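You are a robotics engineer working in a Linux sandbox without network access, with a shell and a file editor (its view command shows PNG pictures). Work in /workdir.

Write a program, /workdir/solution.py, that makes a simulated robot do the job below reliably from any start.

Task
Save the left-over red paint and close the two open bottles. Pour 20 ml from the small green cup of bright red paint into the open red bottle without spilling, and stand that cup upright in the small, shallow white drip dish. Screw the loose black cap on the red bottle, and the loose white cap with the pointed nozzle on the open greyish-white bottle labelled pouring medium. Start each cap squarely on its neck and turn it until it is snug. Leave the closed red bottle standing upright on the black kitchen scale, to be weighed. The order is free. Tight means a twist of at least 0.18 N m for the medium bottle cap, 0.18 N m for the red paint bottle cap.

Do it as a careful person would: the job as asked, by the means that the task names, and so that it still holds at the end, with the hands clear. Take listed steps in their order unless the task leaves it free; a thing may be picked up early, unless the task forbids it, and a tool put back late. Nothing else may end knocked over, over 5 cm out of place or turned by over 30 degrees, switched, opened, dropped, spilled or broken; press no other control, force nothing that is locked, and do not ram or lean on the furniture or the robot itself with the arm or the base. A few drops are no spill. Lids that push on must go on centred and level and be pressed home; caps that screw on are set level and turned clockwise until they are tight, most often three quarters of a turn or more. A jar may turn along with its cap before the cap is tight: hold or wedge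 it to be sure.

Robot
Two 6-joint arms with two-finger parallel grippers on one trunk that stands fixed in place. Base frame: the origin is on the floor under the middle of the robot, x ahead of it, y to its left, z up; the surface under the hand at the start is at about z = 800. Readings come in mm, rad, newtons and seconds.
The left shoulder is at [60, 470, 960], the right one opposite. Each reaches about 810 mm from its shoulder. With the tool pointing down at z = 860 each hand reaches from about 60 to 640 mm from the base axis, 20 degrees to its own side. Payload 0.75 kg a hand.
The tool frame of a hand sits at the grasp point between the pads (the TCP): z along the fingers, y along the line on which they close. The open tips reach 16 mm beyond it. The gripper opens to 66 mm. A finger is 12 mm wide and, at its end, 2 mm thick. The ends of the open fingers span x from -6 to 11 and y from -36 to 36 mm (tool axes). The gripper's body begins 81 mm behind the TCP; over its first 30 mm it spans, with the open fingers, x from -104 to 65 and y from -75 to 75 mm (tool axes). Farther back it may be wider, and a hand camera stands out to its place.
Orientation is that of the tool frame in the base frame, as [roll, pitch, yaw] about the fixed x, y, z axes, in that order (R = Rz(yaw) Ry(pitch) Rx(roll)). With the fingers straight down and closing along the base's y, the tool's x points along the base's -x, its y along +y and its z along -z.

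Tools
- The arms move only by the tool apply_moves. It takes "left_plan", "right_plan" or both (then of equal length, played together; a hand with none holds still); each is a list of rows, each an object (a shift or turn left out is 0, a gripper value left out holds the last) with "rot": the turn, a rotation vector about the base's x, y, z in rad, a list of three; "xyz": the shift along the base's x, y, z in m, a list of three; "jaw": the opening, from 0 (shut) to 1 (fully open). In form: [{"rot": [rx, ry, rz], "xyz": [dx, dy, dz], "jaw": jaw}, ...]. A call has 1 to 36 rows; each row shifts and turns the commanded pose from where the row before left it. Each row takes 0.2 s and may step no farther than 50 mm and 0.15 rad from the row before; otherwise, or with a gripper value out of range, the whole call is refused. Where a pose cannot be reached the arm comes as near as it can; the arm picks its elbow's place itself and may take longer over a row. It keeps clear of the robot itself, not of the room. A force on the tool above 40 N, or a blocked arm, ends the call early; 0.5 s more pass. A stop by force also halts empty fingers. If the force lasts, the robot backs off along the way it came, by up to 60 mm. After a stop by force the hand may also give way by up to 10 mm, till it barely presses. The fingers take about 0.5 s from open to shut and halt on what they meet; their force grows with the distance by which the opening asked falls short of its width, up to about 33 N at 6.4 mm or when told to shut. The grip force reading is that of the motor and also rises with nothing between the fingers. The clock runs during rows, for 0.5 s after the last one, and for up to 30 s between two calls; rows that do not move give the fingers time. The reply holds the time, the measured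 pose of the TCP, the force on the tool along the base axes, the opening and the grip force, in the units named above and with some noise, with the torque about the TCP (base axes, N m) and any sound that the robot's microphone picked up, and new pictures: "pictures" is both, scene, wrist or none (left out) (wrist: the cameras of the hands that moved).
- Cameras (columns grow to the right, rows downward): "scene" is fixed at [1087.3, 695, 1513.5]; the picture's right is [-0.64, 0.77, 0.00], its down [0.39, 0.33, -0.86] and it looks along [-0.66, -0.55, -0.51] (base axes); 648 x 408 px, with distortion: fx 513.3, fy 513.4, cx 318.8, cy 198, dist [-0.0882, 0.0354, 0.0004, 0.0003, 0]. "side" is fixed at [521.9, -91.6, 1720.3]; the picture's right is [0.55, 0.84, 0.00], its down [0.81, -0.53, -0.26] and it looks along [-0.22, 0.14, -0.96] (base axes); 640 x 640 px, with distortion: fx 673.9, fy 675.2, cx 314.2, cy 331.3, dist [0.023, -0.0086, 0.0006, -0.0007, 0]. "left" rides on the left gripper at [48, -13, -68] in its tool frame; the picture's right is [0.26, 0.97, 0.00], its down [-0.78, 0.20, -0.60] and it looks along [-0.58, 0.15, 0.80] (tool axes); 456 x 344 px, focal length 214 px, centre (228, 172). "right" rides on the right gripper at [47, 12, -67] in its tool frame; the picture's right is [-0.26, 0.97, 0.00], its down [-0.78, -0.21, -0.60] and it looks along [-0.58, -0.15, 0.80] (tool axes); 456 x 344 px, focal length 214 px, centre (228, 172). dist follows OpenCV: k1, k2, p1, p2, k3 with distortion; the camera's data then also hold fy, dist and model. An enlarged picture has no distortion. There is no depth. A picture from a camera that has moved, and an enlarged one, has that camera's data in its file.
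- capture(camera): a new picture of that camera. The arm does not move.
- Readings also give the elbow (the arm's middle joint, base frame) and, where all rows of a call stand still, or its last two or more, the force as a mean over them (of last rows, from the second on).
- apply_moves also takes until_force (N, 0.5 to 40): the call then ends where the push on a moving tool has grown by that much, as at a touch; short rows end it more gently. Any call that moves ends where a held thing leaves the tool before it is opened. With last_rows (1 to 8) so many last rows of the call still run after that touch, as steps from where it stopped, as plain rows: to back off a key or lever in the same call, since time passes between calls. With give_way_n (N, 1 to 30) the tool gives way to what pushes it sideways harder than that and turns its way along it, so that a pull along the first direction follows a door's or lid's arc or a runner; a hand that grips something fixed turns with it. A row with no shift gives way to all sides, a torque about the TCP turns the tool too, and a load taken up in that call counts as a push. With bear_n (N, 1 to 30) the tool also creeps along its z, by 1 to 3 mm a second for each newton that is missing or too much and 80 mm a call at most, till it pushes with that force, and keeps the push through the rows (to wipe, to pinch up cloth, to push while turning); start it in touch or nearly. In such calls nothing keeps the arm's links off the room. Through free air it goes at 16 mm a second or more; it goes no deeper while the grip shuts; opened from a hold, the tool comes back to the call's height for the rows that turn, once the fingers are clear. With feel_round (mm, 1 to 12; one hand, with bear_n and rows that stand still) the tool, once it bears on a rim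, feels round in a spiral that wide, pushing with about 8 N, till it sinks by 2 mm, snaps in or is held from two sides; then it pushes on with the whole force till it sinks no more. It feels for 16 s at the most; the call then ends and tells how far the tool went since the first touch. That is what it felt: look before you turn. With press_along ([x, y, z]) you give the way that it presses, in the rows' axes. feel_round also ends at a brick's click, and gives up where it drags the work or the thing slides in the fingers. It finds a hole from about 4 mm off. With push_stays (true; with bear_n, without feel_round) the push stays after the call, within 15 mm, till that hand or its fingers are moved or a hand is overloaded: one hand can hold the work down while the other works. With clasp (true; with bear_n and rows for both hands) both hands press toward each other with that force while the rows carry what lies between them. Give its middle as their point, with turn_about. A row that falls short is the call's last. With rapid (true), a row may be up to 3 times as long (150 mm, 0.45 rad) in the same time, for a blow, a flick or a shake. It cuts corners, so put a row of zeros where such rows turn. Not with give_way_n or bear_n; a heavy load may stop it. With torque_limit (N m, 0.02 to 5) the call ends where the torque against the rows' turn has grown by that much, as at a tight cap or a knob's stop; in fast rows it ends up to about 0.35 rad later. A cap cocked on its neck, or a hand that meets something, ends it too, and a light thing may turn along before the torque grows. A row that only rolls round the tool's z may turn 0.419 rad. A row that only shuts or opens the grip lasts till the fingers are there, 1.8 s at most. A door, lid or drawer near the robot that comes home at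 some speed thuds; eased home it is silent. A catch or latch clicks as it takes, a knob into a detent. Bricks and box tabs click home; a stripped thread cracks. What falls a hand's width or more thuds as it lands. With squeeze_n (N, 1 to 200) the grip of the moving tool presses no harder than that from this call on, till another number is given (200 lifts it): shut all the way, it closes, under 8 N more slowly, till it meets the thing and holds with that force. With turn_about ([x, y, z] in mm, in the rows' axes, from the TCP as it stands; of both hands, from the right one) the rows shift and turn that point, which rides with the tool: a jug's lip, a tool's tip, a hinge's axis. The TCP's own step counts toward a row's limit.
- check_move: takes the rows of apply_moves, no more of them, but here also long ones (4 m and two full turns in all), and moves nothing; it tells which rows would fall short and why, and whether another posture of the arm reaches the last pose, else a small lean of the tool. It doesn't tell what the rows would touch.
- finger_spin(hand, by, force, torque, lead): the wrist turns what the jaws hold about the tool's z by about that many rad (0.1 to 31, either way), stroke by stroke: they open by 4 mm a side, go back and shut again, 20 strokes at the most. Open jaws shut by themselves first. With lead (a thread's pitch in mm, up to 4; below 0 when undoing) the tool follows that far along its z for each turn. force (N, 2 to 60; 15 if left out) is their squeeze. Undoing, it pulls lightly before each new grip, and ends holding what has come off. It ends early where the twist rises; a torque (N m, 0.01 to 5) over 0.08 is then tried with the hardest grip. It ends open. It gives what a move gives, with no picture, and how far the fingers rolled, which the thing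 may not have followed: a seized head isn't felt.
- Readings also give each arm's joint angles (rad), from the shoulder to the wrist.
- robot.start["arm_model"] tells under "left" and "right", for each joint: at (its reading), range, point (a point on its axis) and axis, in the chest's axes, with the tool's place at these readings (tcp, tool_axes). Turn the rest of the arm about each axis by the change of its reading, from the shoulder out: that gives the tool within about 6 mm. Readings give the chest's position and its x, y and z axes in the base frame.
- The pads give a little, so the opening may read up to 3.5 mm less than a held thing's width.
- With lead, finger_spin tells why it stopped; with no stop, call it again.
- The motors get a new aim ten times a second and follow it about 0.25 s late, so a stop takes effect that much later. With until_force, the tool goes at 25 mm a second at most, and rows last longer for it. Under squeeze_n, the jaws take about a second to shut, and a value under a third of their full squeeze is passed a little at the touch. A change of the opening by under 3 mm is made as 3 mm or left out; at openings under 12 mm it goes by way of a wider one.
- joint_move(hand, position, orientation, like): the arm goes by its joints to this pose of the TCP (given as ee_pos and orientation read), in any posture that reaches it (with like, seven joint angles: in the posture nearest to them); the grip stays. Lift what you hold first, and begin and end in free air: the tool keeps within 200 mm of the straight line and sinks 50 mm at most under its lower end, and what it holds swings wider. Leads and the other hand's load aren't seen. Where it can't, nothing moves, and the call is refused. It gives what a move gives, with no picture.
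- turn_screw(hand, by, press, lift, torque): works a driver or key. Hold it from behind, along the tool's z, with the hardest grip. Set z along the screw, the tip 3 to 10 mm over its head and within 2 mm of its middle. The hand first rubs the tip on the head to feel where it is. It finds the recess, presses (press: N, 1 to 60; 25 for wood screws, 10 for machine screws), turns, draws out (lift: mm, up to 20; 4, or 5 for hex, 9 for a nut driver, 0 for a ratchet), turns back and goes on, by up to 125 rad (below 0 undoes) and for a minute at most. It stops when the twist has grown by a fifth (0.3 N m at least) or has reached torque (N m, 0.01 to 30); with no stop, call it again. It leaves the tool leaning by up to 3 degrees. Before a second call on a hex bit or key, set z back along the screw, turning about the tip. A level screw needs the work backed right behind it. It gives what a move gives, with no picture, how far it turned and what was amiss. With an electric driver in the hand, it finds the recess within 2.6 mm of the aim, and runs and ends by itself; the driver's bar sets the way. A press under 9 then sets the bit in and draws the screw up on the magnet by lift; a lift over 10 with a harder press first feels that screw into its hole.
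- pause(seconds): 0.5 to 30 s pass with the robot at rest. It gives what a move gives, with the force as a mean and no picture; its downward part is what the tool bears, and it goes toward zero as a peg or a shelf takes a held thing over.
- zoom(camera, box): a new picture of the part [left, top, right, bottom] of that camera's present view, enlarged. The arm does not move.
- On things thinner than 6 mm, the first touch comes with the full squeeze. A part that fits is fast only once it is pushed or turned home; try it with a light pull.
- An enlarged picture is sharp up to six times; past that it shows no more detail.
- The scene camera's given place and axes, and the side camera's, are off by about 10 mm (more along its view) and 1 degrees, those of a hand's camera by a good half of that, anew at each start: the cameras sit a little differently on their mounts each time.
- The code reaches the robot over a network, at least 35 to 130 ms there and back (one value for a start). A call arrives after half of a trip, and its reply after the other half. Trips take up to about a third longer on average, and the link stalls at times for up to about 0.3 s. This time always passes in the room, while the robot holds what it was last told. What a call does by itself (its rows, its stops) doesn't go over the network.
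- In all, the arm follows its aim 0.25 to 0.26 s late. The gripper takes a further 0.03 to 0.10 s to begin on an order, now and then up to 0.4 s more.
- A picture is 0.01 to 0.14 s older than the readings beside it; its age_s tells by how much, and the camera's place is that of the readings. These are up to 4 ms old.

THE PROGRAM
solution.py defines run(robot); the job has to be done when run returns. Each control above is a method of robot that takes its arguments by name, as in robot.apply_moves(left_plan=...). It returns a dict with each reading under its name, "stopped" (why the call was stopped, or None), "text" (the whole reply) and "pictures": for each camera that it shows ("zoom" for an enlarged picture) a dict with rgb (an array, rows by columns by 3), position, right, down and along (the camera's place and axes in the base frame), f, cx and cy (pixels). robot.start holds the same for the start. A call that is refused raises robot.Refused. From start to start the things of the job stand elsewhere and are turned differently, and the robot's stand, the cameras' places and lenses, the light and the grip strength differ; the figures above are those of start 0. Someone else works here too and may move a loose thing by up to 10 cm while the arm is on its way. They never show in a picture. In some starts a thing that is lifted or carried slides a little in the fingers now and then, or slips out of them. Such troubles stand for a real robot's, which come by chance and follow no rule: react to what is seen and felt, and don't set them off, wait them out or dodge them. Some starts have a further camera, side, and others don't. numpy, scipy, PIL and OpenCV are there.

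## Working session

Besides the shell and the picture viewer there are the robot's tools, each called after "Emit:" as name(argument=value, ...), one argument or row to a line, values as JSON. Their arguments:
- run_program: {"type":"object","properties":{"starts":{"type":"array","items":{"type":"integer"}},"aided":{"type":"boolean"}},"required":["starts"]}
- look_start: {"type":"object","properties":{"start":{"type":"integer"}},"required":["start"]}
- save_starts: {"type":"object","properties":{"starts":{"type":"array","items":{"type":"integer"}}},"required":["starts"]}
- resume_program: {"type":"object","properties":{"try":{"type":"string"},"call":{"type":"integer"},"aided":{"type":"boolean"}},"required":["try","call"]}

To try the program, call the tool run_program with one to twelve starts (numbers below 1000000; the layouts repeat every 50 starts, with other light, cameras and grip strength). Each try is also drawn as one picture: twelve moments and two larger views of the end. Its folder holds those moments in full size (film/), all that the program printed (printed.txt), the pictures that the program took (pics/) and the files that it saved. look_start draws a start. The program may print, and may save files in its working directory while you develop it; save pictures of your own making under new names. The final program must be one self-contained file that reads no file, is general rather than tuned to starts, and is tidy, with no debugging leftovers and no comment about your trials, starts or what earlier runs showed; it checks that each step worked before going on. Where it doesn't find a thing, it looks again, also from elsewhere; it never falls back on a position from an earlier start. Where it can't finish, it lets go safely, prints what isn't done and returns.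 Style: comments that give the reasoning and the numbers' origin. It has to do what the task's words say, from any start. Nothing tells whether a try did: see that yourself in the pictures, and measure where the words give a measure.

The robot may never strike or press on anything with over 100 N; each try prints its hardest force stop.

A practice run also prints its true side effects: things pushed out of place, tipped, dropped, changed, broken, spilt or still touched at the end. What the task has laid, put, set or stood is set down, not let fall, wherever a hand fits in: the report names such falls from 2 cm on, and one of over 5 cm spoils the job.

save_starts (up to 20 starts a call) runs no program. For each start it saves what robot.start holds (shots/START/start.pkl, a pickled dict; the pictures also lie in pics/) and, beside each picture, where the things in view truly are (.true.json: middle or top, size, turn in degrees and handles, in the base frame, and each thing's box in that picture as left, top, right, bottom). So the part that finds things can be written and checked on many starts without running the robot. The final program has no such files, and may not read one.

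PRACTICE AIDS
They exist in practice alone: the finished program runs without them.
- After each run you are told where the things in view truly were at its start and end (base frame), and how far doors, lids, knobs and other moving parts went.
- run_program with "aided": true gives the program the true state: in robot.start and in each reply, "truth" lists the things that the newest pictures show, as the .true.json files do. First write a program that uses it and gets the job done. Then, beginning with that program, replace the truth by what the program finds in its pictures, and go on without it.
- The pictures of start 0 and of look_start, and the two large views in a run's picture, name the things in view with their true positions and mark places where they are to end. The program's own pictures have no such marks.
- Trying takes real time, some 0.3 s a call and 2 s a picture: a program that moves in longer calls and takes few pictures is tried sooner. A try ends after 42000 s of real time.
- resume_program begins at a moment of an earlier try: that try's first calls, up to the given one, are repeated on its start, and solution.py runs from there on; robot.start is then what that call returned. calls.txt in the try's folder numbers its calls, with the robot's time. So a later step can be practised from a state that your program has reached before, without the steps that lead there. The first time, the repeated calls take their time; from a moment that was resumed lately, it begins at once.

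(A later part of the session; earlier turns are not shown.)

```bash
cd /workdir; cat dev/src/30_arm.py
```

```text
# ---------------------------------------------------------------- the arms

class Kinematics:
    """Waist, shoulder, elbow, forearm roll, wrist pitch and wrist roll, with the lengths and
    ranges that the robot reports (its third joint is a dummy)."""

    def __init__(self, start, name):
        model = start["arm_model"][name]
        points = np.array(model["point"]) + start["chest position"]
        self.side = 1 if name == "left" else -1
        self.shoulder = points[1]
        upper = points[3] - points[1]
        self.upper, self.fore = norm(upper), norm(points[5] - points[3])
        self.hand = norm(np.add(model["tcp"], start["chest position"]) - points[5])
        outward = heading(-self.side * model["at"][0])
        self.crook = np.arctan2(upper @ outward, upper[2]) - model["at"][1]  # the upper arm is L-shaped
        self.low, self.high = np.delete(model["range"], 2, axis=0).T

    def links(self, q):
        """The elbow, the wrist and the tool's pose."""
        waist = rot_z(-self.side * q[0])
        elbow = self.shoulder + waist @ rot_y(q[1] + self.crook)[:, 2] * self.upper
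        fore = waist @ rot_y(q[1] + q[2])
        wrist = elbow + fore[:, 2] * self.fore
        R = fore @ rot_z(-self.side * q[3]) @ rot_y(q[4]) @ rot_z(-self.side * q[5])
        return elbow, wrist, Pose(wrist + R[:, 2] * self.hand, R)

    def forward(self, q):
        return self.links(q)[2]

    def jacobian(self, q):
        here = self.forward(q)
        return jacobian(lambda x: self.forward(x).minus(here), q)[1]

    def inverse(self, pose, like=None, slack=0.0):
        """Joint angles for the pose, elbow up and nearest to like, or None. The wrist keeps slack
        (mm) of its reach in hand, and the joints 0.1 rad of their ranges for their offsets."""
        w = pose.p - pose.axis * self.hand - self.shoulder
        if not 150 < norm(w) < self.upper + self.fore - 1 - slack:
            return None
        bend = np.arccos((w @ w - self.upper ** 2 - self.fore ** 2) / (2 * self.upper * self.fore))
        lean = np.arctan2(norm(w[:2]), w[2]) - np.arctan2(self.fore * np.sin(bend),
                                                          self.upper + self.fore * np.cos(bend))
        M = (rot_z(bearing(w)) @ rot_y(lean + bend)).T @ pose.R
        like = np.zeros(6) if like is None else like
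        options = [np.array([-self.side * bearing(w), lean - self.crook, bend + self.crook,
                             -self.side * np.arctan2(k * M[1, 2], k * M[0, 2]),
                             k * np.arccos(np.clip(M[2, 2], -1, 1)),
                             -self.side * np.arctan2(k * M[2, 1], -k * M[2, 0])]) for k in (1, -1)]
        q = min(options, key=lambda q: abs(q[3] - like[3]))
        if abs(q[4]) < 0.3:
            q = self.calmed(pose, q, like[3])
        return q if q is not None and (q > self.low + 0.1).all() and (q < self.high - 0.1).all() else None

    def trace(self, poses, like=None, slack=0.0):
        """Joint angles for poses in a row, or None if one is out of reach or a joint would jump."""
        path = []
        for pose in poses:
            q = self.inverse(pose, like, slack)
            if q is None or like is not None and abs(q - like).max() > 1:
                return None
            path.append(q)
            like = q
        return path

    def calmed(self, pose, q, roll):
        """With the wrist nearly straight, the least lean to the side would spin the forearm. This
        keeps its roll, at the price of a degree or two at the tool."""
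        change = q[3] - roll
        q = np.r_[q[:3], roll, q[4] * np.cos(change), wrap(q[5] + change)]
        weight, keep = 1 / np.repeat([0.05, 0.01], 3), np.diag([0, 0, 0, 1 / 0.05 ** 2, 0, 0])
        for _ in range(3):
            J = self.jacobian(q) * weight[:, None]
            q = q + np.linalg.solve(J.T @ J + keep, J.T @ (pose.minus(self.forward(q)) * weight) - keep @ (q - roll))
        miss = pose.minus(self.forward(q))
        return q if norm(miss[:3]) < 0.3 and norm(miss[3:]) < 0.04 else None


class Posture:
    """The room that an arm takes up at given joint angles and opening."""

    # The hand behind its fingers, as boxes (low and high corner, tool frame) measured on pictures of
    # it: the fingers' rail, the camera, the motor with the block on its stalk, and the wrist.
    BOXES = np.array([[(-21, -76, -99), (21, 76, -73)], [(15, -28, -96), (66, 28, -69)],
                      [(-116, -26, -139), (20, 26, -96)], [(-30, -30, -230), (30, 30, -133)]], float)
    SKIN = np.concatenate([np.stack(np.meshgrid(*[np.linspace(a, b, int((b - a) / 25) + 2) for a, b in zip(*box)]),
                                    -1).reshape(-1, 3) for box in BOXES])

    def __init__(self, kinematics, q, gap):
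        self.shoulder, self.gap = kinematics.shoulder, gap
        self.elbow, self.wrist, self.tool = kinematics.links(q)

    def distances(self, points):
        """How far points are from the fingers, and how far from the rest of the arm."""
        def box(outside):
            return norm(np.maximum(outside, 0)) + np.minimum(outside.max(-1), 0)

        def rod(a, b, radius):
            along = np.clip((points - a) @ (b - a) / ((b - a) @ (b - a)), 0, 1)
            return norm(points - a - along[..., None] * (b - a)) - radius
        local = (points - self.tool.p) @ self.tool.R
        x, y, z = np.moveaxis(local, -1, 0)
        back = np.clip(16 - z, 0, 68)  # the fingers grow wider and thicker from their tips backward
        fingers = box(np.stack([np.maximum(-3 - 0.36 * back - x, x - 8.5 - 0.28 * back),
                                np.maximum(self.gap / 2 - abs(y), abs(y) - self.gap / 2 - 2.5 - 0.4 * back),
                                abs(z + 29) - 45], -1))
        rest = [box(np.maximum(low - local, local - high)) for low, high in self.BOXES]
        return fingers, np.min(rest + [rod(self.wrist, self.elbow, 40), rod(self.elbow, self.shoulder, 60)], 0)

    def hides(self, points, eye):
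        """Whether the arm is in the way from points to an eye, which may be the hand's own."""
        steps = np.r_[0:60:2.5, 60:200:10, 200:600:25][:, None]
        fingers, rest = self.distances(points + steps[..., None] * unit(eye - points))
        return ((np.minimum(fingers, rest) < 1) & (steps < norm(eye - points) - 30)).any(0)

    def points(self):
        """Points on the hand and the forearm, for the other arm to keep away from."""
        fingers = [(x, side * (self.gap / 2 + 3 + 0.4 * back), 16 - back) for side in (-1, 1)
                   for back in range(0, 80, 15) for x in (-3 - 0.36 * back, 8.5 + 0.28 * back)]
        forearm = np.linspace(self.wrist, self.elbow, 10)[:, None] + 35 * np.r_[np.eye(3), -np.eye(3)]
        return np.r_[self.tool.at(self.SKIN), self.tool.at(fingers), forearm.reshape(-1, 3)]


class Calibration:
    """Where a hand and its camera truly are, given the motors' readings. The unknowns are an offset
    for each joint, a sag with the lever of the weight for four of them, and the camera's seat."""

    # Spreads of the unknowns: the wrist's joints carry most of the stated 2 to 6 degrees, the
    # camera's seat is off by some 7 mm and half a degree.
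    SPREAD = np.r_[0.015, 0.015, 0.02, 0.05, 0.04, 0.05, [0.01] * 4, [7.0] * 3, [0.007] * 3]
    # What such a model leaves unexplained in one picture's pose (mm, rad).
    SLACK = np.repeat([0.5, 0.002], 3)

    def __init__(self, kinematics, mount):
        self.kin, self.mount = kinematics, mount
        self.x = np.zeros(16)
        self.sightings = []  # (joint readings, located camera pose, weight matrix)
        self.local = np.zeros(6)  # what the model leaves over at the newest sighting, as joint angles

    def error(self, q, x=None):
        x = self.x if x is None else x
        upper, fore = np.sin(q[1] + self.kin.crook), np.sin(q[1] + q[2])
        ahead = (rot_y(q[1] + q[2]) @ rot_z(q[3]) @ rot_y(q[4]))[:, 2]
        pitch = fore * np.cos(q[3]) * np.cos(q[4]) + np.cos(q[1] + q[2]) * np.sin(q[4])
        levers = [upper + 0.6 * fore + 0.1 * ahead[0], fore + 0.2 * ahead[0],
                  -fore * np.sin(q[3]) * np.sin(q[4]), pitch]
        return x[:6] + np.r_[0, x[6:10] * levers, 0] + self.local

    def seat(self, x=None):
        return self.mount.plus((self.x if x is None else x)[10:])

    def camera(self, q, x=None):
        return self.kin.forward(q + self.error(q, x)) * self.seat(x)

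    def add(self, q, pose, normal):
        # Neighbouring patches overlap, so a fit is about three times less sure than it seems.
        spread = 9 * np.linalg.inv(normal + 1e-6 * np.eye(6)) + np.diag(self.SLACK ** 2)
        self.sightings.append((q, pose, np.linalg.cholesky(np.linalg.inv(spread)).T))

    def misfit(self, x, shifts=None):
        rows = [x / self.SPREAD]
        for k, (q, pose, weight) in enumerate(self.sightings):
            e = weight @ (self.camera(q, x).minus(pose) - (0 if shifts is None else shifts[k]))
            rows.append(e / (1 + e @ e / 25) ** 0.25)  # one bad fit must not bend the whole model
        return np.concatenate(rows)

    def refit(self):
        self.local = np.zeros(6)
        self.x = least_squares(self.misfit, self.x, x_scale=self.SPREAD, max_nfev=6).x

    def anchor(self, q, pose, normal):
        """Makes the model agree with one located picture, for the moves near by."""
        self.local = np.zeros(6)
        true = q + self.error(q)
        J = jacobian(lambda a: (self.kin.forward(a) * self.seat()).minus(pose), true)
        self.local = -np.linalg.solve(J[1].T @ normal @ J[1] / 9 + np.eye(6) / 0.004 ** 2, J[1].T @ normal @ J[0] / 9)


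class Arm:
    """Moves one hand to true poses, through the calibration and against the joints' friction."""

    # Half the band (rad) within which a joint's command may move before the joint follows; measured
    # by stepping the joints to and fro.
    PLAY = np.array([0.002, 0.017, 0.007, 0.002, 0.0037, 0.0025])

    # How far the commands lie ahead of the joints in the middle of that band, for the arm's weight.
    DROOP = np.array([0.0, -0.004, -0.006, 0.0, -0.008, 0.0])

    def __init__(self, link, name):
        start = link.robot.start
        self.link, self.name = link, name
        self.kin = Kinematics(start, name)
        self.cal = Calibration(self.kin, self.read_pose().inverse() * View(start["pictures"][name]).pose)
        self.lead = np.zeros(6)  # how far each joint's command is ahead of the joint
        self.load = None  # the thing in the fingers

    def reading(self, what):
        return self.link.readings[f"{self.name}_{what}"]

    def read_pose(self):
        return Pose(self.reading("ee_pos"), Rotation.from_euler("xyz", self.reading("orientation")).as_matrix())

    def read_joints(self, pose=None):
        """The joint readings come in steps of 1.5 mrad; the tool's pose is finer and refines them."""
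        q = np.delete(self.reading("joint angles"), 2)
        weight = 1 / np.repeat([0.1, 0.0004], 3)
        J = self.kin.jacobian(q) * weight[:, None]
        miss = (pose or self.read_pose()).minus(self.kin.forward(q)) * weight
        return q + np.linalg.solve(J.T @ J + np.eye(6) / 0.002 ** 2, J.T @ miss)

    @property
    def joints(self):
        q = self.read_joints()
        return q + self.cal.error(q)

    @property
    def pose(self):
        return self.kin.forward(self.joints)

    @property
    def gap(self):
        return self.reading("finger_gap")

    @property
    def posture(self):
        return Posture(self.kin, self.joints, self.gap)

    def send(self, rows, **options):
        """Plays rows; returns why they were stopped, or None."""
        for k in range(0, len(rows), 36):
            stopped = self.link.call("apply_moves", **{f"{self.name}_plan": rows[k:k + 36]}, **options)["stopped"]
            if stopped:
                return stopped
        return None

    def follow(self, path, rest=1):
        """Goes through true joint angles, one set a row. Each joint's command is put ahead by its
        play in the direction in which it is to move."""
        q = self.read_joints()
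        command, rows, anchor = q + self.DROOP + self.lead, [], q.copy()
        for goal in path:
            goal = goal - self.cal.error(goal - self.cal.error(q))
            moving = abs(goal - anchor) > 0.0012
            self.lead = np.where(moving, np.sign(goal - anchor) * self.PLAY, self.lead)
            anchor = np.where(moving, goal, anchor)
            step = self.kin.forward(goal + self.DROOP + self.lead).minus(self.kin.forward(command))
            parts = int(max(norm(step[:3]) / 49, norm(step[3:]) / 0.148)) + 1
            rows += [{"xyz": list(step[:3] / parts / 1000), "rot": list(step[3:] / parts)}] * parts
            command = goal + self.DROOP + self.lead
        stopped = self.send(rows + [{"xyz": [0, 0, 0]}] * rest)
        self.lead = np.clip(command - self.DROOP - self.read_joints(), -self.PLAY, self.PLAY)
        if stopped:
            self.lead = -self.DROOP  # after a stop, the command is where the arm is
            raise Trouble(f"the {self.name} arm was stopped: {stopped}")

    @staticmethod
    def eased(steps):
        """Fractions of a way that start and end gently and at no time exceed 1 / steps a row."""
        ramp = np.arange(1, 4) / 4
        speeds = np.r_[ramp, np.ones(max(0, int(np.ceil(steps)) - 3)), ramp[::-1]] if steps > 1 else np.ones(1)
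        return np.cumsum(speeds) / speeds.sum()

    def between(self, start, goal, t):
        """The pose at the share t of a straight way. The tool turns with the arm's plane, which
        spares the wrist; what is upright at both ends stays upright."""
        def plane(p):
            return rot_z(bearing(p - self.kin.shoulder))
        first, p = plane(start.p).T @ start.R, start.p + t * (goal.p - start.p)
        return Pose(p, plane(p) @ turn(t * rotvec(plane(goal.p).T @ goal.R @ first.T)) @ first)

    def straight(self, start, goal, speed, like):
        """Joint angles along a straight line at speed (mm/s), or None if it leaves the arm's reach."""
        way = goal.minus(start)
        steps = self.eased(max(norm(way[:3]), 250 * norm(way[3:])) / (0.2 * speed))
        return self.kin.trace([self.between(start, goal, t) for t in steps], like)

    def line(self, goal, speed=120):
        path = self.straight(self.pose, goal, speed, self.joints)
        if path is None:
            raise Trouble(f"the {self.name} arm can't reach {goal.p.round()}")
        self.follow(path)

    def swing(self, goal, speed=200):
        """Goes to joint angles along a straight line in joint space."""
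        q = self.joints
        poses = [self.kin.forward(q + t * (goal - q)) for t in np.linspace(0, 1, 9)]
        steps = np.array([b.minus(a) for a, b in zip(poses, poses[1:])])
        length = 8 * max(norm(steps[:, :3]).max(), 290 * norm(steps[:, 3:]).max())
        self.follow([q + t * (goal - q) for t in self.eased(length / (0.2 * speed))])

    def settle(self, goal, within=0.7, point=(0, 0, 0), height=None, tries=6):
        """Takes out what friction has left, for a point given in the tool's frame: to within so many
        mm, or those of height up and down. The shoulder and elbow move in jerks of a millimetre or
        two, so the last bit is left to the light joints at the cost of a few tenths of a degree."""
        allowed, offset = np.array([within, within, height or within]), Pose(point)
        weight = np.r_[within / allowed / 0.3, [1 / 0.005] * 3]
        for _ in range(tries):
            q = self.joints
            here = self.kin.forward(q) * offset
            miss = (goal * offset).minus(here)
            if norm(miss[:3] / allowed) < 1 and norm(miss[3:]) < 0.017 * max(1, within):
                break
            J = jacobian(lambda x: (self.kin.forward(x) * offset).minus(here), q)[1] * weight[:, None]
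            best = None
            for held, jerk in (([1, 2], 0), ([1], 3), ([], 8)):
                damping = np.full(6, 1 / 0.05)
                damping[held] = 1e6
                dq = np.linalg.solve(J.T @ J + np.diag(damping ** 2), J.T @ (miss * weight))
                cost = norm(J @ dq - miss * weight) ** 2 + jerk
                if best is None or cost < best[0]:
                    best = cost, dq
            self.follow([q + best[1]], rest=2)

    def go(self, goal, speed=120, **tolerance):
        self.line(goal, speed)
        self.settle(goal, **tolerance)

    def jaws(self, gap, squeeze=200):
        """Opens to gap (mm) or, at 0, shuts with a force of squeeze (N)."""
        self.send([{"jaw": gap / 66}] + [{"xyz": [0, 0, 0]}] * 3, squeeze_n=squeeze)
```

```bash
cd /workdir; cat dev/src/40_link.py dev/src/50_shape.py
```

```text
# ---------------------------------------------------------------- the robot and its cameras

def tool_axes(azimuth, tilt=0.0, roll=0.0):
    """Fingers down, then tilted toward the azimuth; at roll 0 the camera trails behind and below."""
    return rot_z(azimuth) @ rot_y(np.pi - tilt) @ rot_z(roll)


def survey_joints(arm):
    """Postures high above everything, looking at the table from different sides so that each joint's
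    offset shows. They are given for the left hand (place, tilt, roll) and mirrored for the right."""
    for (x, y, z), tilt, roll in [((330, 250, 1070), -0.35, 0.0), ((360, 90, 1070), 0.0, 1.3),
                                  ((540, 130, 1080), 0.6, -2.5), ((400, 30, 1100), 0.9, -2.7)]:
        place = np.array([x, y * arm.kin.side, z])
        yield arm.kin.inverse(Pose(place, tool_axes(bearing(place - arm.kin.shoulder), tilt, roll * arm.kin.side)))


class Link:
    """The robot's controls, with the newest readings kept."""

    def __init__(self, robot):
        self.robot, self.readings = robot, dict(robot.start)

    def call(self, control, **arguments):
        reply = getattr(self.robot, control)(**arguments)
        self.readings.update(reply)
        return reply


class Eyes:
    """Pictures with true camera poses, all in one frame that agrees with the arms."""

    def __init__(self, link, arms):
        self.link, self.arms = link, arms
        pictures = link.robot.start["pictures"]
        self.lens = {name: View(picture) for name, picture in pictures.items()}
        self.fixed = {name: self.lens[name].pose for name in ("side", "scene") if name in pictures}
        # The brightest large areas in each camera's picture are the table's pale cloth and paper.
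        self.white = {name: np.percentile(view.rgb.mean(2), 85) for name, view in self.lens.items()}
        self.table = None

    def camera_pose(self, name):
        return self.fixed[name] if name in self.fixed else self.arms[name].cal.camera(self.arms[name].read_joints())

    def take(self, name, box=None):
        if box is None:
            view = View(self.link.call("capture", camera=name)["pictures"][name])
        else:
            view = View(self.link.call("zoom", camera=name, box=[int(round(b)) for b in box])["pictures"]["zoom"])
        view.name, view.postures = name, [arm.posture for arm in self.arms.values()]
        view.white = self.white[name]
        if name in self.fixed:
            view.pose = self.fixed[name]
        else:
            arm = self.arms[name]
            view.joints = arm.read_joints(view.pose * arm.cal.mount.inverse())
            view.pose = arm.cal.camera(view.joints)
        return view

    def close_up(self, name, point, radius):
        """An enlarged picture of the ball of that radius about a point, or None if out of view."""
        lens = self.lens[name]
        lens.pose = self.camera_pose(name)
        depth = (point - lens.pose.p) @ lens.pose.axis
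        middle = lens.pixels(point)
        if depth < 20 or not lens.inside(middle):
            return None
        # Past six times an enlargement shows nothing more.
        half = np.clip(lens.f * radius / depth / lens.size.min(), 1 / 12, 0.5) * lens.size
        middle = np.clip(middle, half, lens.size - half)
        return self.take(name, np.r_[middle - half, middle + half])

    def quarters(self, name):
        w, h = self.lens[name].size / 2
        return [self.take(name, (x, y, x + w, y + h)) for x in (0, w) for y in (0, h)]

    def look(self, arm):
        """A hand's picture; where it shows enough of the table, it also improves the calibration."""
        view = self.take(arm.name)
        fit = self.table.locate(view, (2, 0.01))
        if fit:
            arm.cal.anchor(view.joints, view.pose, fit[0])
            view.pose = arm.cal.camera(view.joints)
        return view

    def survey(self, park):
        """Maps the table from a fixed camera, then finds that camera's true pose and both arms'
        errors together, from hand pictures in different postures."""
        source = next(iter(self.fixed))
        for arm in self.arms.values():
            park(arm)
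        tiles = self.quarters(source)
        self.table = TableMap(tiles)
        views, leans = {name: [] for name in self.arms}, {name: [] for name in self.arms}
        for name, arm in self.arms.items():
            for q in survey_joints(arm):
                arm.swing(q)
                view = self.take(name)
                fit = self.table.locate(view, (12, 0.05))
                if fit:
                    arm.cal.add(view.joints, view.pose, fit[0])
                    views[name].append(view)
                    leans[name].append(np.linalg.solve(fit[0] + 1e-6 * np.eye(6), fit[1]))
            park(arm)
            if len(views[name]) < 2:
                raise Trouble(f"the {name} hand's camera doesn't recognise the table")
        left, right = self.arms["left"].cal, self.arms["right"].cal
        spread = np.repeat([12, 0.017], 3)  # as stated for the fixed cameras

        def misfit(x):
            return np.r_[left.misfit(x[:16], np.array(leans["left"]) @ x[32:]),
                         right.misfit(x[16:32], np.array(leans["right"]) @ x[32:]), x[32:] / spread]
        x = least_squares(misfit, np.zeros(38), x_scale=np.r_[left.SPREAD, right.SPREAD, spread], max_nfev=20).x
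        left.x, right.x = x[:16], x[16:32]
        self.fixed[source] = self.fixed[source].plus(x[32:])
        for tile in tiles:
            tile.pose = self.fixed[source]
        self.table = TableMap(tiles)
        for name, arm in self.arms.items():
            arm.cal.sightings = []
            for view in views[name]:
                view.pose = arm.cal.camera(view.joints)
                fit = self.table.locate(view, (2, 0.01))
                if fit:
                    arm.cal.add(view.joints, view.pose, fit[0])
                    self.table.add(view)
            arm.cal.refit()
        for name in list(self.fixed)[1:]:
            view = self.take(name)
            if self.table.locate(view, (12, 0.02)):
                self.fixed[name] = view.pose
                tiles += self.quarters(name)
            else:
                del self.fixed[name]
        return tiles + views["left"] + views["right"]


# ---------------------------------------------------------------- shapes and their outlines

class Shape:
    """A thing about an upright axis, with its origin in the middle of its foot. The profile lists
    (radius, height) from the foot up; a radius may be a list for equal steps round the axis.
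    Creases are the indices of those corners that show as a line also when seen face on."""

    ANGLES = np.arange(72) * 2 * np.pi / 72

    def __init__(self, profile, creases):
        self.profile, self.creases = profile, creases
        corners = [(np.interp(self.ANGLES, np.arange(np.size(r)) * 2 * np.pi / np.size(r), np.atleast_1d(r),
                              period=2 * np.pi), z) for r, z in profile]
        rings, self.crease = [corners[0]], [0 in creases]
        for k, ((r0, z0), (r1, z1)) in enumerate(zip(corners, corners[1:]), 1):
            parts = int(abs(z1 - z0) / 2.5) + 1
            rings += [(r0 + t * (r1 - r0), z0 + t * (z1 - z0)) for t in np.arange(1, parts + 1) / parts]
            self.crease += [False] * (parts - 1) + [k in creases]
        self.radii, self.heights = np.array([r for r, _ in rings]), np.array([z for _, z in rings], float)
        self.mesh = np.stack([self.radii * np.cos(self.ANGLES), self.radii * np.sin(self.ANGLES),
                              self.heights[:, None] + 0 * self.radii], -1)
        self.height, self.radius = self.heights.max(), self.radii.max()
        # Points on the wall and across the top, some 12 mm apart, for keeping clear of it.
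        rings = self.mesh[:, ::max(1, int(140 / self.radius))]
        lid = rings[-1] * np.array([[k, k, 1] for k in (0.25, 0.5, 0.75)])[:, None]
        self.skin = np.r_[rings[:-2:3], rings[-2:], lid].reshape(-1, 3)

    def topped(self, cap, level):
        """This shape with a cap on it, whose foot is at that level."""
        below = [(r, z) for r, z in self.profile if z < level]
        below.append((np.interp(level, self.heights, self.radii[:, 0]), level))
        return Shape(below + [(r, z + level) for r, z in cap.profile], [k + len(below) for k in cap.creases])

    def depth(self, points):
        """How far points lie inside the side wall (below 0: outside); far out above or below."""
        z = points[..., 2]
        ring = np.interp(z, self.heights, np.arange(len(self.heights)))
        column = np.round(np.arctan2(points[..., 1], points[..., 0]) / self.ANGLES[1]).astype(int) % 72
        low = np.minimum(ring.astype(int), len(self.heights) - 2)
        radius = self.radii[low, column] + (ring - low) * (self.radii[low + 1, column] - self.radii[low, column])
        return np.minimum(radius - norm(points[..., :2]), np.minimum(z, self.height - z))

    def outline(self, eye):
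        """The pieces of line that an eye at that place sees: their middles and their vectors."""
        around, along = np.roll(self.mesh, -1, 1) - self.mesh, np.diff(self.mesh, axis=0)
        facing = (np.cross(around[:-1] + around[1:], along) * (eye - self.mesh[:-1])).sum(-1) > 0
        below = np.r_[np.full((1, 72), eye[2] < 0), facing]
        above = np.r_[facing, np.full((1, 72), eye[2] > self.height)]
        level = (below != above) | (below | above) & np.array(self.crease)[:, None]
        upright = (facing != np.roll(facing, 1, 1)) & (along[..., 2] > 0)
        points = np.r_[(self.mesh + around / 2)[level], (self.mesh[:-1] + along / 2)[upright]]
        vectors = np.r_[around[level], along[upright]]
        seen = ~self.hides(points, eye)
        return points[seen], vectors[seen]

    def hides(self, points, eye):
        steps = np.linspace(0, 1, 40)[1:, None, None] ** 1.5 * 1.1 * max(self.height, 2 * self.radius)
        return (self.depth(points + steps * unit(eye - points)) > 0.5).any(0)


def edge_strengths(view, points, vectors, offsets, grain):
    """How strong an edge the picture has across each piece of line, at offsets (mm) from it: from
    0 to 1, and about a half for a step of 6 %. Also gives the directions of those offsets."""
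    across = unit(np.cross(vectors, points - view.pose.p))
    scale = view.f / np.median((points - view.pose.p) @ view.pose.axis)  # pixels a mm
    blur = max(0.6 * grain * scale, 0.7)
    tones = np.log(cv2.GaussianBlur(view.rgb.astype(np.float32), None, blur) + 20)
    pixels = view.pixels(points[:, None] + offsets[:, None] * across[:, None])
    slope = np.gradient(sample(tones, pixels), offsets, axis=1)
    step = 2.5 * blur / scale * norm(slope) / np.sqrt(3)
    # Only the crests count, or the broad flanks of a strong edge would outweigh a faint one.
    crest = step / np.maximum(maximum_filter1d(step, 7, axis=1), 1e-6)
    return step / (step + 0.06) * crest ** 2 * view.inside(pixels), across


def fit_outline(shape, pose, views, spread, hidden):
    """Shifts and turns a shape, by up to twice the spread along and about its own axes, till its
    outline lies on the pictures' edges. hidden(points, view) tells what other things cover.
    Returns the pose and the mean strength of the edges under the outline."""
    guess, spread = pose, np.array(spread, float)
    free = spread > 0
    lever = np.repeat([1, max(shape.radius, shape.height / 2)], 3)
    reach = 2 * spread
    for _ in range(8):
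        grain = max((reach * lever).max() / 10, 0.2)
        offsets = np.arange(-30, 31) * grain / 2
        strengths, moves, weights = [], [], []
        for view in views:
            points, vectors = shape.outline(pose.inverse().at(view.pose.p))
            placed = pose.at(points)
            keep = ~hidden(placed, view)
            if keep.sum() < 10:
                continue
            strength, across = edge_strengths(view, placed[keep], vectors[keep] @ pose.R.T, offsets, grain)
            across = across @ pose.R
            strengths.append(strength)
            moves.append(np.c_[across, np.cross(points[keep], across)][:, free])
            weights.append(norm(np.cross(vectors[keep] @ pose.R.T, unit(placed[keep] - view.pose.p))))
        if not strengths:
            return guess, 0.0
        strengths, moves, weights = map(np.concatenate, (strengths, moves, weights))
        weights /= weights.sum()
        rows = np.arange(len(moves))
        off = (guess.inverse() * pose).minus(Pose([0, 0, 0]))[free]

        def score(x):
            at = np.clip(x @ moves.T / (grain / 2) + 30, 0, 59.999)
            low = at.astype(int)
            fits = (strengths[rows, low] * (low + 1 - at) + strengths[rows, low + 1] * (at - low)) @ weights
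            return fits - 0.003 * (((x + off) / spread[free]) ** 2).sum(-1), fits
        best, random = np.zeros(free.sum()), np.random.default_rng(0)
        for width in (1, 0.3, 0.1, 0.03):
            tries = np.r_[[best], best + width * reach[free] * random.uniform(-1, 1, (250 * free.sum(), free.sum()))]
            best = tries[score(tries)[0].argmax()]
        x = np.zeros(6)
        x[free] = best
        pose = pose * Pose(x[:3], turn(x[3:]))
        if grain <= 0.2:
            break
        reach = reach / 2.5
    return pose, score(best)[1]
```

```bash
cd /workdir; cat dev/src/55_things.py dev/src/60_find.py dev/src/65_scale.py
```

```text
def bottle_shape(radius, shoulder, neck, collar, height):
    """A round shoulder leads from the body to the neck, whose wall is 1.5 mm thick."""
    arc = np.linspace(0, 1.25, 5)
    dome = zip(radius - (radius - neck) * (1 - np.cos(arc)) / (1 - np.cos(arc[-1])),
               shoulder + (collar - shoulder) * np.sin(arc) / np.sin(arc[-1]))
    return Shape([(radius - 2, 0), (radius, 3), *dome, (neck, height), (neck - 1.5, height)], [7, 8])


def cup_shape():
    """A paper cone with a pinched spout along x and a rolled rim 2 mm thick."""
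    rim = np.array([33.8, 32.1, 29.9, 27.6, 25.5, 24.7, 25.5, 26.3, 26.7, 26.9, 27.0, 27.1,
                    27.1, 27.1, 27.2, 27.2, 27.1, 27.0, 26.9, 26.8, 26.7, 26.6, 26.5, 26.4,
                    26.1, 25.4, 24.5, 23.3, 22.0, 20.4, 18.7, 18.7, 20.7, 23.0, 26.3, 30.6])
    wall = [(22.1 + 5 * z / 52 + (rim - 26.7) * (z / 52) ** 1.3, z) for z in (0, 13, 26, 39, 52)]
    return Shape(wall + [(rim + 2.1, 52.6), (rim + 2.1, 53.4), (rim, 53.6)], [6, 7])


def slab_shape(length, width, corner, height):
    """A plate with rounded corners on a recessed foot, its length along x."""
    arc = np.linspace(0, np.pi / 2, 30)
    x, y = length / 2 - corner * (1 - np.cos(arc)), width / 2 - corner * (1 - np.sin(arc))
    x, y = np.r_[np.full(30, x[0]), x, np.linspace(x[-1], 0, 30)], np.r_[np.linspace(0, y[0], 30), y, np.full(30, y[-1])]
    radii = np.interp(np.arccos(abs(np.cos(Shape.ANGLES))), np.arctan2(y, x), np.hypot(x, y))
    return Shape([(radii - 14, 0), (radii, height - 4), (radii, height)], [2])


class Thing:
    """Something on the table: its shape, the kinds of colour that it shows, how high above its foot
    the fingertips go to grip it and with what force (N), and its pose once that is known."""

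    def __init__(self, name, shape, tones, grip=None, squeeze=None):
        self.name, self.shape, self.tones, self.grip, self.squeeze = name, shape, tones, grip, squeeze
        self.rest = None
        self.carrier, self.held = None, None  # the arm that has lifted it, and its pose in that tool's frame

    @property
    def pose(self):
        return self.carrier.pose * self.held if self.carrier else self.rest

    @pose.setter
    def pose(self, pose):
        if self.carrier:
            self.held = self.carrier.pose.inverse() * pose
        else:
            self.rest = pose

    @property
    def opening(self):
        """The fingers pass it with 12 mm to spare on each side, if they open that far."""
        return min(66, 2 * self.shape.radii[self.shape.heights > self.grip].max() + 24)

    @property
    def round(self):
        return np.ptp(self.shape.radii, axis=1).max() < 0.1

    def hides(self, points, eye):
        local = self.pose.inverse()
        return self.shape.hides(local.at(points), local.at(eye))


def job_things():
    """The most striking come first. All sizes were measured on calibrated close-ups, in mm. The
    medium's body leaves only 3 mm a side between the open fingers, so it is taken by the neck;
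    the paper cup is taken as lightly as will carry it."""
    return [
        Thing("scale", slab_shape(220, 170, 22, 18), ["dark"]),
        Thing("red bottle", bottle_shape(26.4, 117, 14.85, 138, 149.4), ["red", "dark"], 100, 20),
        Thing("cup", cup_shape(), ["red", "green"], 17, 8),
        Thing("black cap", Shape([(17.9, 0), (17.9, 15.4), (17.4, 15.9)], [2]), ["dark", "red"], 4, 15),
        Thing("medium bottle", bottle_shape(30.0, 121, 15.6, 144, 160), ["pale"], 146.5, 25),
        Thing("white cap", Shape([(18.7, 0), (18.7, 14.8), (18.1, 15.4), (7.7, 15.4), (4.2, 28.4), (2.4, 47.6)],
                                 [2, 3, 5]), ["pale"], 4, 15),
        Thing("dish", Shape([(26.6, 0), (27.7, 11), (26.4, 11)], [1]), ["pale"]),
    ]


# ---------------------------------------------------------------- finding things

def edge_field(view):
    """Edge strengths (0 to 1) as vectors at twice the edges' angles, so that clutter cancels out."""
    if not hasattr(view, "edges"):
        scale = view.f / max(view.pose.p[2] - TABLE_Z, 150)  # pixels a mm, roughly
        blur = max(0.7, 0.6 * scale)
        tones = np.log(cv2.GaussianBlur(view.rgb.astype(np.float32), None, blur) + 20)
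        gy, gx = np.gradient(tones * (2.5 * blur / np.sqrt(3)), axis=(0, 1))
        xx, yy, xy = (gx * gx).sum(2), (gy * gy).sum(2), (gx * gy).sum(2)
        step = np.sqrt(xx + yy) + 1e-4
        field = np.stack([xx - yy, 2 * xy], -1) / (step * (step + 0.06))[..., None]
        view.edges = cv2.GaussianBlur(field.astype(np.float32), None, scale)
    return view.edges


def edge_scores(shape, pose, shifts, views, hidden=None):
    """For each shift of a shape, how well the pictures' edges run along its outline, and how much
    of the outline is in sight (1 for each picture that shows all of it)."""
    total, sight = np.zeros(len(shifts)), np.zeros(len(shifts))
    for view in views:
        if not view.inside(view.pixels(pose.at(shape.mesh[[0, -1], ::18]) + shifts[::37, None, None])).any():
            continue
        points, vectors = shape.outline(pose.inverse().at(view.pose.p))
        points, vectors = (a[::len(a) // 60 + 1] for a in (pose.at(points), vectors @ pose.R.T))
        tangent = view.pixels(points + vectors) - view.pixels(points)
        weight, angle = norm(tangent) / norm(tangent).sum(), 2 * np.arctan2(tangent[:, 1], tangent[:, 0])
        if hidden:
            weight[hidden(points, view)] = 0
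        pixels = view.pixels(points + shifts[:, None])
        inside = view.inside(pixels)
        along = -(sample(edge_field(view), pixels) * np.c_[np.cos(angle), np.sin(angle)]).sum(-1)
        total += along * inside @ weight
        sight += inside @ weight
    return total, sight


def tone_share(thing, pose, views, hidden):
    """The share of a thing's visible part that has one of its kinds of colour."""
    points = pose.at((thing.shape.mesh[::len(thing.shape.mesh) // 10 + 1, ::6] * [0.75, 0.75, 0.9]).reshape(-1, 3))
    hits = []
    for view in views:
        seen = points[~hidden(points, view)]
        if len(seen):
            rgb = sample(view.rgb, view.pixels(seen)) / view.white + 0.02
            r, g, b = rgb.T
            # The red paint has five times as much red as green or blue, the pink ones about twice.
            kinds = {"red": r > 2.8 * np.maximum(g, b), "green": (g > 1.25 * r) & (g > b), "dark": rgb.max(1) < 0.45,
                     "pale": (rgb.mean(1) > 0.45) & (rgb.min(1) > 0.75 * rgb.max(1))}
            hits += list(np.any([kinds[tone] for tone in thing.tones], 0))
    return np.mean(hits) if hits else 0.0


# The part of the table that the hands can reach, as two corners.
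REACH = (200, -500), (800, 500)


class World:
    """Where the things are, kept up to date from pictures."""

    # Likeness runs from about 0.2 to 0.5 for a thing that is there, and stays under 0.12 for clutter.
    SURE = 0.14

    def __init__(self, eyes):
        self.eyes = eyes
        self.things = {thing.name: thing for thing in job_things()}

    def others(self, *but):
        return [thing for thing in self.things.values() if thing not in but and thing.pose is not None]

    def hider(self, thing):
        def hidden(points, view):
            eye, out = view.pose.p, ~view.inside(view.pixels(points))
            for body in view.postures + self.others(thing, self.things["scale"]):
                if not out.all():
                    out[~out] = body.hides(points[~out], eye)
            return out
        return hidden

    def on_surface(self, places):
        """The places, put at the height of the table or of the scale."""
        scale, places = self.things["scale"], np.array(places, float)
        places[..., 2] = TABLE_Z + scale.shape.height - 1
        above = scale.pose is not None and scale.shape.depth(scale.pose.inverse().at(places)) > 0
        places[..., 2] = TABLE_Z + scale.shape.height * above
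        return places

    def likeness(self, thing, pose, views):
        """How much the pictures look as if the thing had that pose, and how much of it is in sight."""
        hidden = self.hider(thing)
        (total,), (sight,) = edge_scores(thing.shape, pose, np.zeros((1, 3)), views, hidden)
        return total / (sight + 0.3) * min(1, tone_share(thing, pose, views, hidden) / 0.7), sight

    def search(self, thing, views, low, high):
        """Looks for a standing thing between two corners; says whether it was found."""
        steps = np.arange(-48.0, 49, 4)
        shifts = np.stack(np.meshgrid(steps, steps, [0], indexing="ij"), -1).reshape(-1, 3)
        known, thing.pose = thing.pose, None
        # The scale's outline only matches within a few degrees; most likely it stands square.
        for yaws in [[0], np.radians(np.arange(-87, 90, 6))][:1 + (thing.name == "scale")]:
            peaks = []
            for x, y, yaw in product(np.arange(low[0] + 50, high[0], 100), np.arange(low[1] + 50, high[1], 100), yaws):
                middle = np.array([x, y, TABLE_Z])
                places = self.on_surface(middle + shifts)
                total, sight = edge_scores(thing.shape, Pose(middle, rot_z(yaw)), places - middle, views)
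                score = (total / (sight + 1)).reshape(len(steps), -1)
                peaks += [(score.flat[k], Pose(places[k], rot_z(yaw)))
                          for k in np.flatnonzero(score == maximum_filter(score, 9))]
            poses = [pose for _, pose in sorted(peaks, key=lambda peak: -peak[0])[:12] if self.room_for(thing, pose)]
            poses = sorted(poses, key=lambda pose: -self.likeness(thing, pose, views)[0])[:2]
            if thing.name == "cup":
                poses = [max((pose * Pose([0, 0, 0], rot_z(a)) for a in np.radians(np.arange(0, 360, 20))),
                             key=lambda turned: self.likeness(thing, turned, views)[0]) for pose in poses]
            if thing.round and known:
                poses = [Pose(pose.p, known.R) for pose in poses]
            poses = [self.fit(thing, pose, views, 3) for pose in poses]
            scores = [self.likeness(thing, pose, views)[0] for pose in poses]
            if max(scores, default=0) > self.SURE:
                thing.pose = poses[np.argmax(scores)]
                return True
        thing.pose = known
        return False

    def room_for(self, thing, pose):
        """Two things can't stand in one place, save the cup in the dish and whatever is on the scale."""
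        return all(norm((pose.p - other.pose.p)[:2]) > 0.6 * (thing.shape.radius + other.shape.radius)
                   for other in self.others(thing, self.things["scale"])
                   if {thing.name, other.name} != {"cup", "dish"} and thing.name != "scale")

    def fit(self, thing, pose, views, doubt):
        """The pose of a standing thing, refined by up to twice the doubt (mm)."""
        spread = [doubt, doubt, 0, 0, 0, 0 if thing.round else 2 * doubt / thing.shape.radius]
        return fit_outline(thing.shape, pose, views, spread, self.hider(thing))[0]

    def find_all(self, views, look_closer):
        """Finds every thing that isn't where it was. look_closer() gives pictures from elsewhere."""
        for thing in self.things.values():
            if thing.carrier or thing.pose and self.likeness(thing, thing.pose, views)[0] > self.SURE:
                continue
            if not self.search(thing, views, *REACH):
                views = views + look_closer()
                if not self.search(thing, views, *REACH):
                    raise Trouble(f"the {thing.name} is not seen standing anywhere in reach")

    def refresh(self, arm, needed=None):
        """Checks with a hand's camera and the fixed ones that nothing has been moved, and follows what
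        has. Says whether anything had, by more than a close look at the needed thing would make good."""
        views = [self.eyes.look(arm)] + [self.eyes.take(name) for name in self.eyes.fixed]
        moved = False
        for thing in self.others(*[each.load for each in self.eyes.arms.values()]):
            before = thing.pose
            likeness, sight = self.likeness(thing, before, views)
            if sight > 0.5 and likeness < 1.5 * self.SURE:
                if self.search(thing, views, before.p - 150, before.p + 150):
                    change = thing.pose.minus(before)
                    moved |= norm(change[:3]) > 10 or norm(change[3:]) > 0.2
                elif thing is needed and likeness < self.SURE:
                    raise Trouble(f"the {thing.name} is no longer where it was")
        return moved

    def close_ups(self, thing, arms):
        middle, radius = thing.pose.at(UP * thing.shape.height / 2), np.hypot(thing.shape.height / 2, thing.shape.radius)
        cameras = [arm.name for arm in arms] + list(self.eyes.fixed)
        return [view for view in (self.eyes.close_up(name, middle, radius + 12) for name in cameras) if view]

    def measure(self, thing, *arms):
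        """Refines a standing thing's place from close-ups."""
        views = self.close_ups(thing, arms)
        pose = self.fit(thing, thing.pose, views, 3)
        if self.likeness(thing, pose, views)[0] < self.SURE:
            raise Trouble(f"the {thing.name} is not seen standing where it should")
        thing.pose = pose

    def measure_held(self, thing, *arms):
        """Refines how a thing lies in the fingers: nearly as gripped, or slid and turned between them."""
        views, guess, hidden = self.close_ups(thing, arms), thing.pose, self.hider(thing)
        twist = 0 if thing.round else 1
        near = [1.2, 1.2, 1.2, 0.025, 0.025, 0.025 * twist]
        pose = fit_outline(thing.shape, guess, views, near, hidden)[0]
        far = fit_outline(thing.shape, guess, views, [4, 4, 6, 0.12, 0.12, 0.1 * twist], hidden)[0]
        far = fit_outline(thing.shape, far, views, near, hidden)[0]
        likeness = [self.likeness(thing, each, views)[0] for each in (pose, far)]
        if max(likeness) < self.SURE:
            raise Trouble(f"the {thing.name} is not seen between the fingers")
        thing.pose = far if likeness[1] > 1.15 * likeness[0] else pose


# ---------------------------------------------------------------- the scale's display

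# Places on the scale, from the middle of its foot; the display (60 x 24 mm) is at the robot's end.
DISPLAY, PAN = np.array([-88.0, 0, 18]), np.array([18.0, 0, 18])

# The display's figures 0 to 9, each 11 x 14.4 mm, as ink (0 to 9) in 7 x 9 cells.
FIGURES = """
    0389840 0168500 0489840 0489850 0004870 1888882 0279840 4888885 0589850 0489840
    1873692 2879500 3963792 3973693 0018880 2952221 1884692 2444594 2961594 2973792
    3940294 2329500 2410493 2310394 0076780 2940000 3930110 0000770 3940394 4930295
    4930196 0029500 0001782 0014781 0481780 3978860 5947740 0004920 1784781 4930296
    4930196 0029500 0017940 0039840 1830780 3863694 5974793 0018600 0587861 1985896
    4930196 0029500 0288300 0001495 6833883 0000197 5930295 0059200 4930296 0266396
    2950394 0029500 1882000 4620196 7888998 3510296 3930295 0088000 5920197 1310394
    0785881 2459743 5976663 3985794 0000780 3975793 1884792 0197000 3973694 1985881
    0168720 3766674 4777774 0378740 0000560 0378730 0268730 0174000 0378740 0378620"""


def read_display(view, scale):
    """The grams that a picture shows on the scale with that pose, or None."""
    def patch(middle, angle, left, top, width, height):
        """Brightness on the scale's top, 5 values a mm, upright as seen from the robot."""
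        right, down = np.meshgrid(left + np.arange(0.1, width, 0.2), top + np.arange(0.1, height, 0.2))
        local = np.stack([-down, -right, 0 * right], -1) @ rot_z(angle).T + middle
        return sample(grey, view.pixels(scale.at(local)))

    def standard(cells):
        cells = np.reshape(cells, (-1, 63))
        return unit(cells - cells.mean(1, keepdims=True) + 1e-6)
    grey = view.rgb.astype(np.float32).mean(2)
    around = patch(DISPLAY, 0, -40, -19, 80, 38)
    lit = around > np.percentile(around, [25, 85]).mean()
    outlines = cv2.findContours(lit.astype(np.uint8), cv2.RETR_EXTERNAL, cv2.CHAIN_APPROX_SIMPLE)[0]
    if not outlines:
        return None
    (u, v), size, degrees = cv2.minAreaRect(max(outlines, key=cv2.contourArea))
    if abs(np.sort(size) / 5 - [24, 60]).max() > 3:
        return None
    middle, angle = DISPLAY + [19 - v / 5, 40 - u / 5, 0], -np.radians((degrees + 45) % 90 - 45)
    figures = np.array([list(word) for word in FIGURES.split()], float).reshape(9, 10, 7).swapaxes(0, 1)
    # The number and its "g" are centred together, so the first ink tells how many figures there are.
    text = patch(middle, angle, -28, -9.2, 56, 14.4)
    first = np.argmax(text.min(0) < np.percentile(text, [3, 80]).mean()) / 5 - 28
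    count, best, grams = int(np.clip(round((-8.2 - first) / 5.5), 1, 3)), 0.8, None
    for across, down in product((-0.6, 0, 0.6), repeat=2):
        ink = -patch(middle, angle, across - 9.1 - 5.5 * count, down - 9.2, 11 * count, 14.4)
        cells = cv2.resize(ink, (7 * count, 9), interpolation=cv2.INTER_AREA).reshape(9, count, 7).swapaxes(0, 1)
        match = standard(cells) @ standard(figures).T  # over 0.9 for the right figure in a sharp picture
        if match.max(1).min() > best:
            best, grams = match.max(1).min(), int("".join(map(str, match.argmax(1))))
    return grams
```

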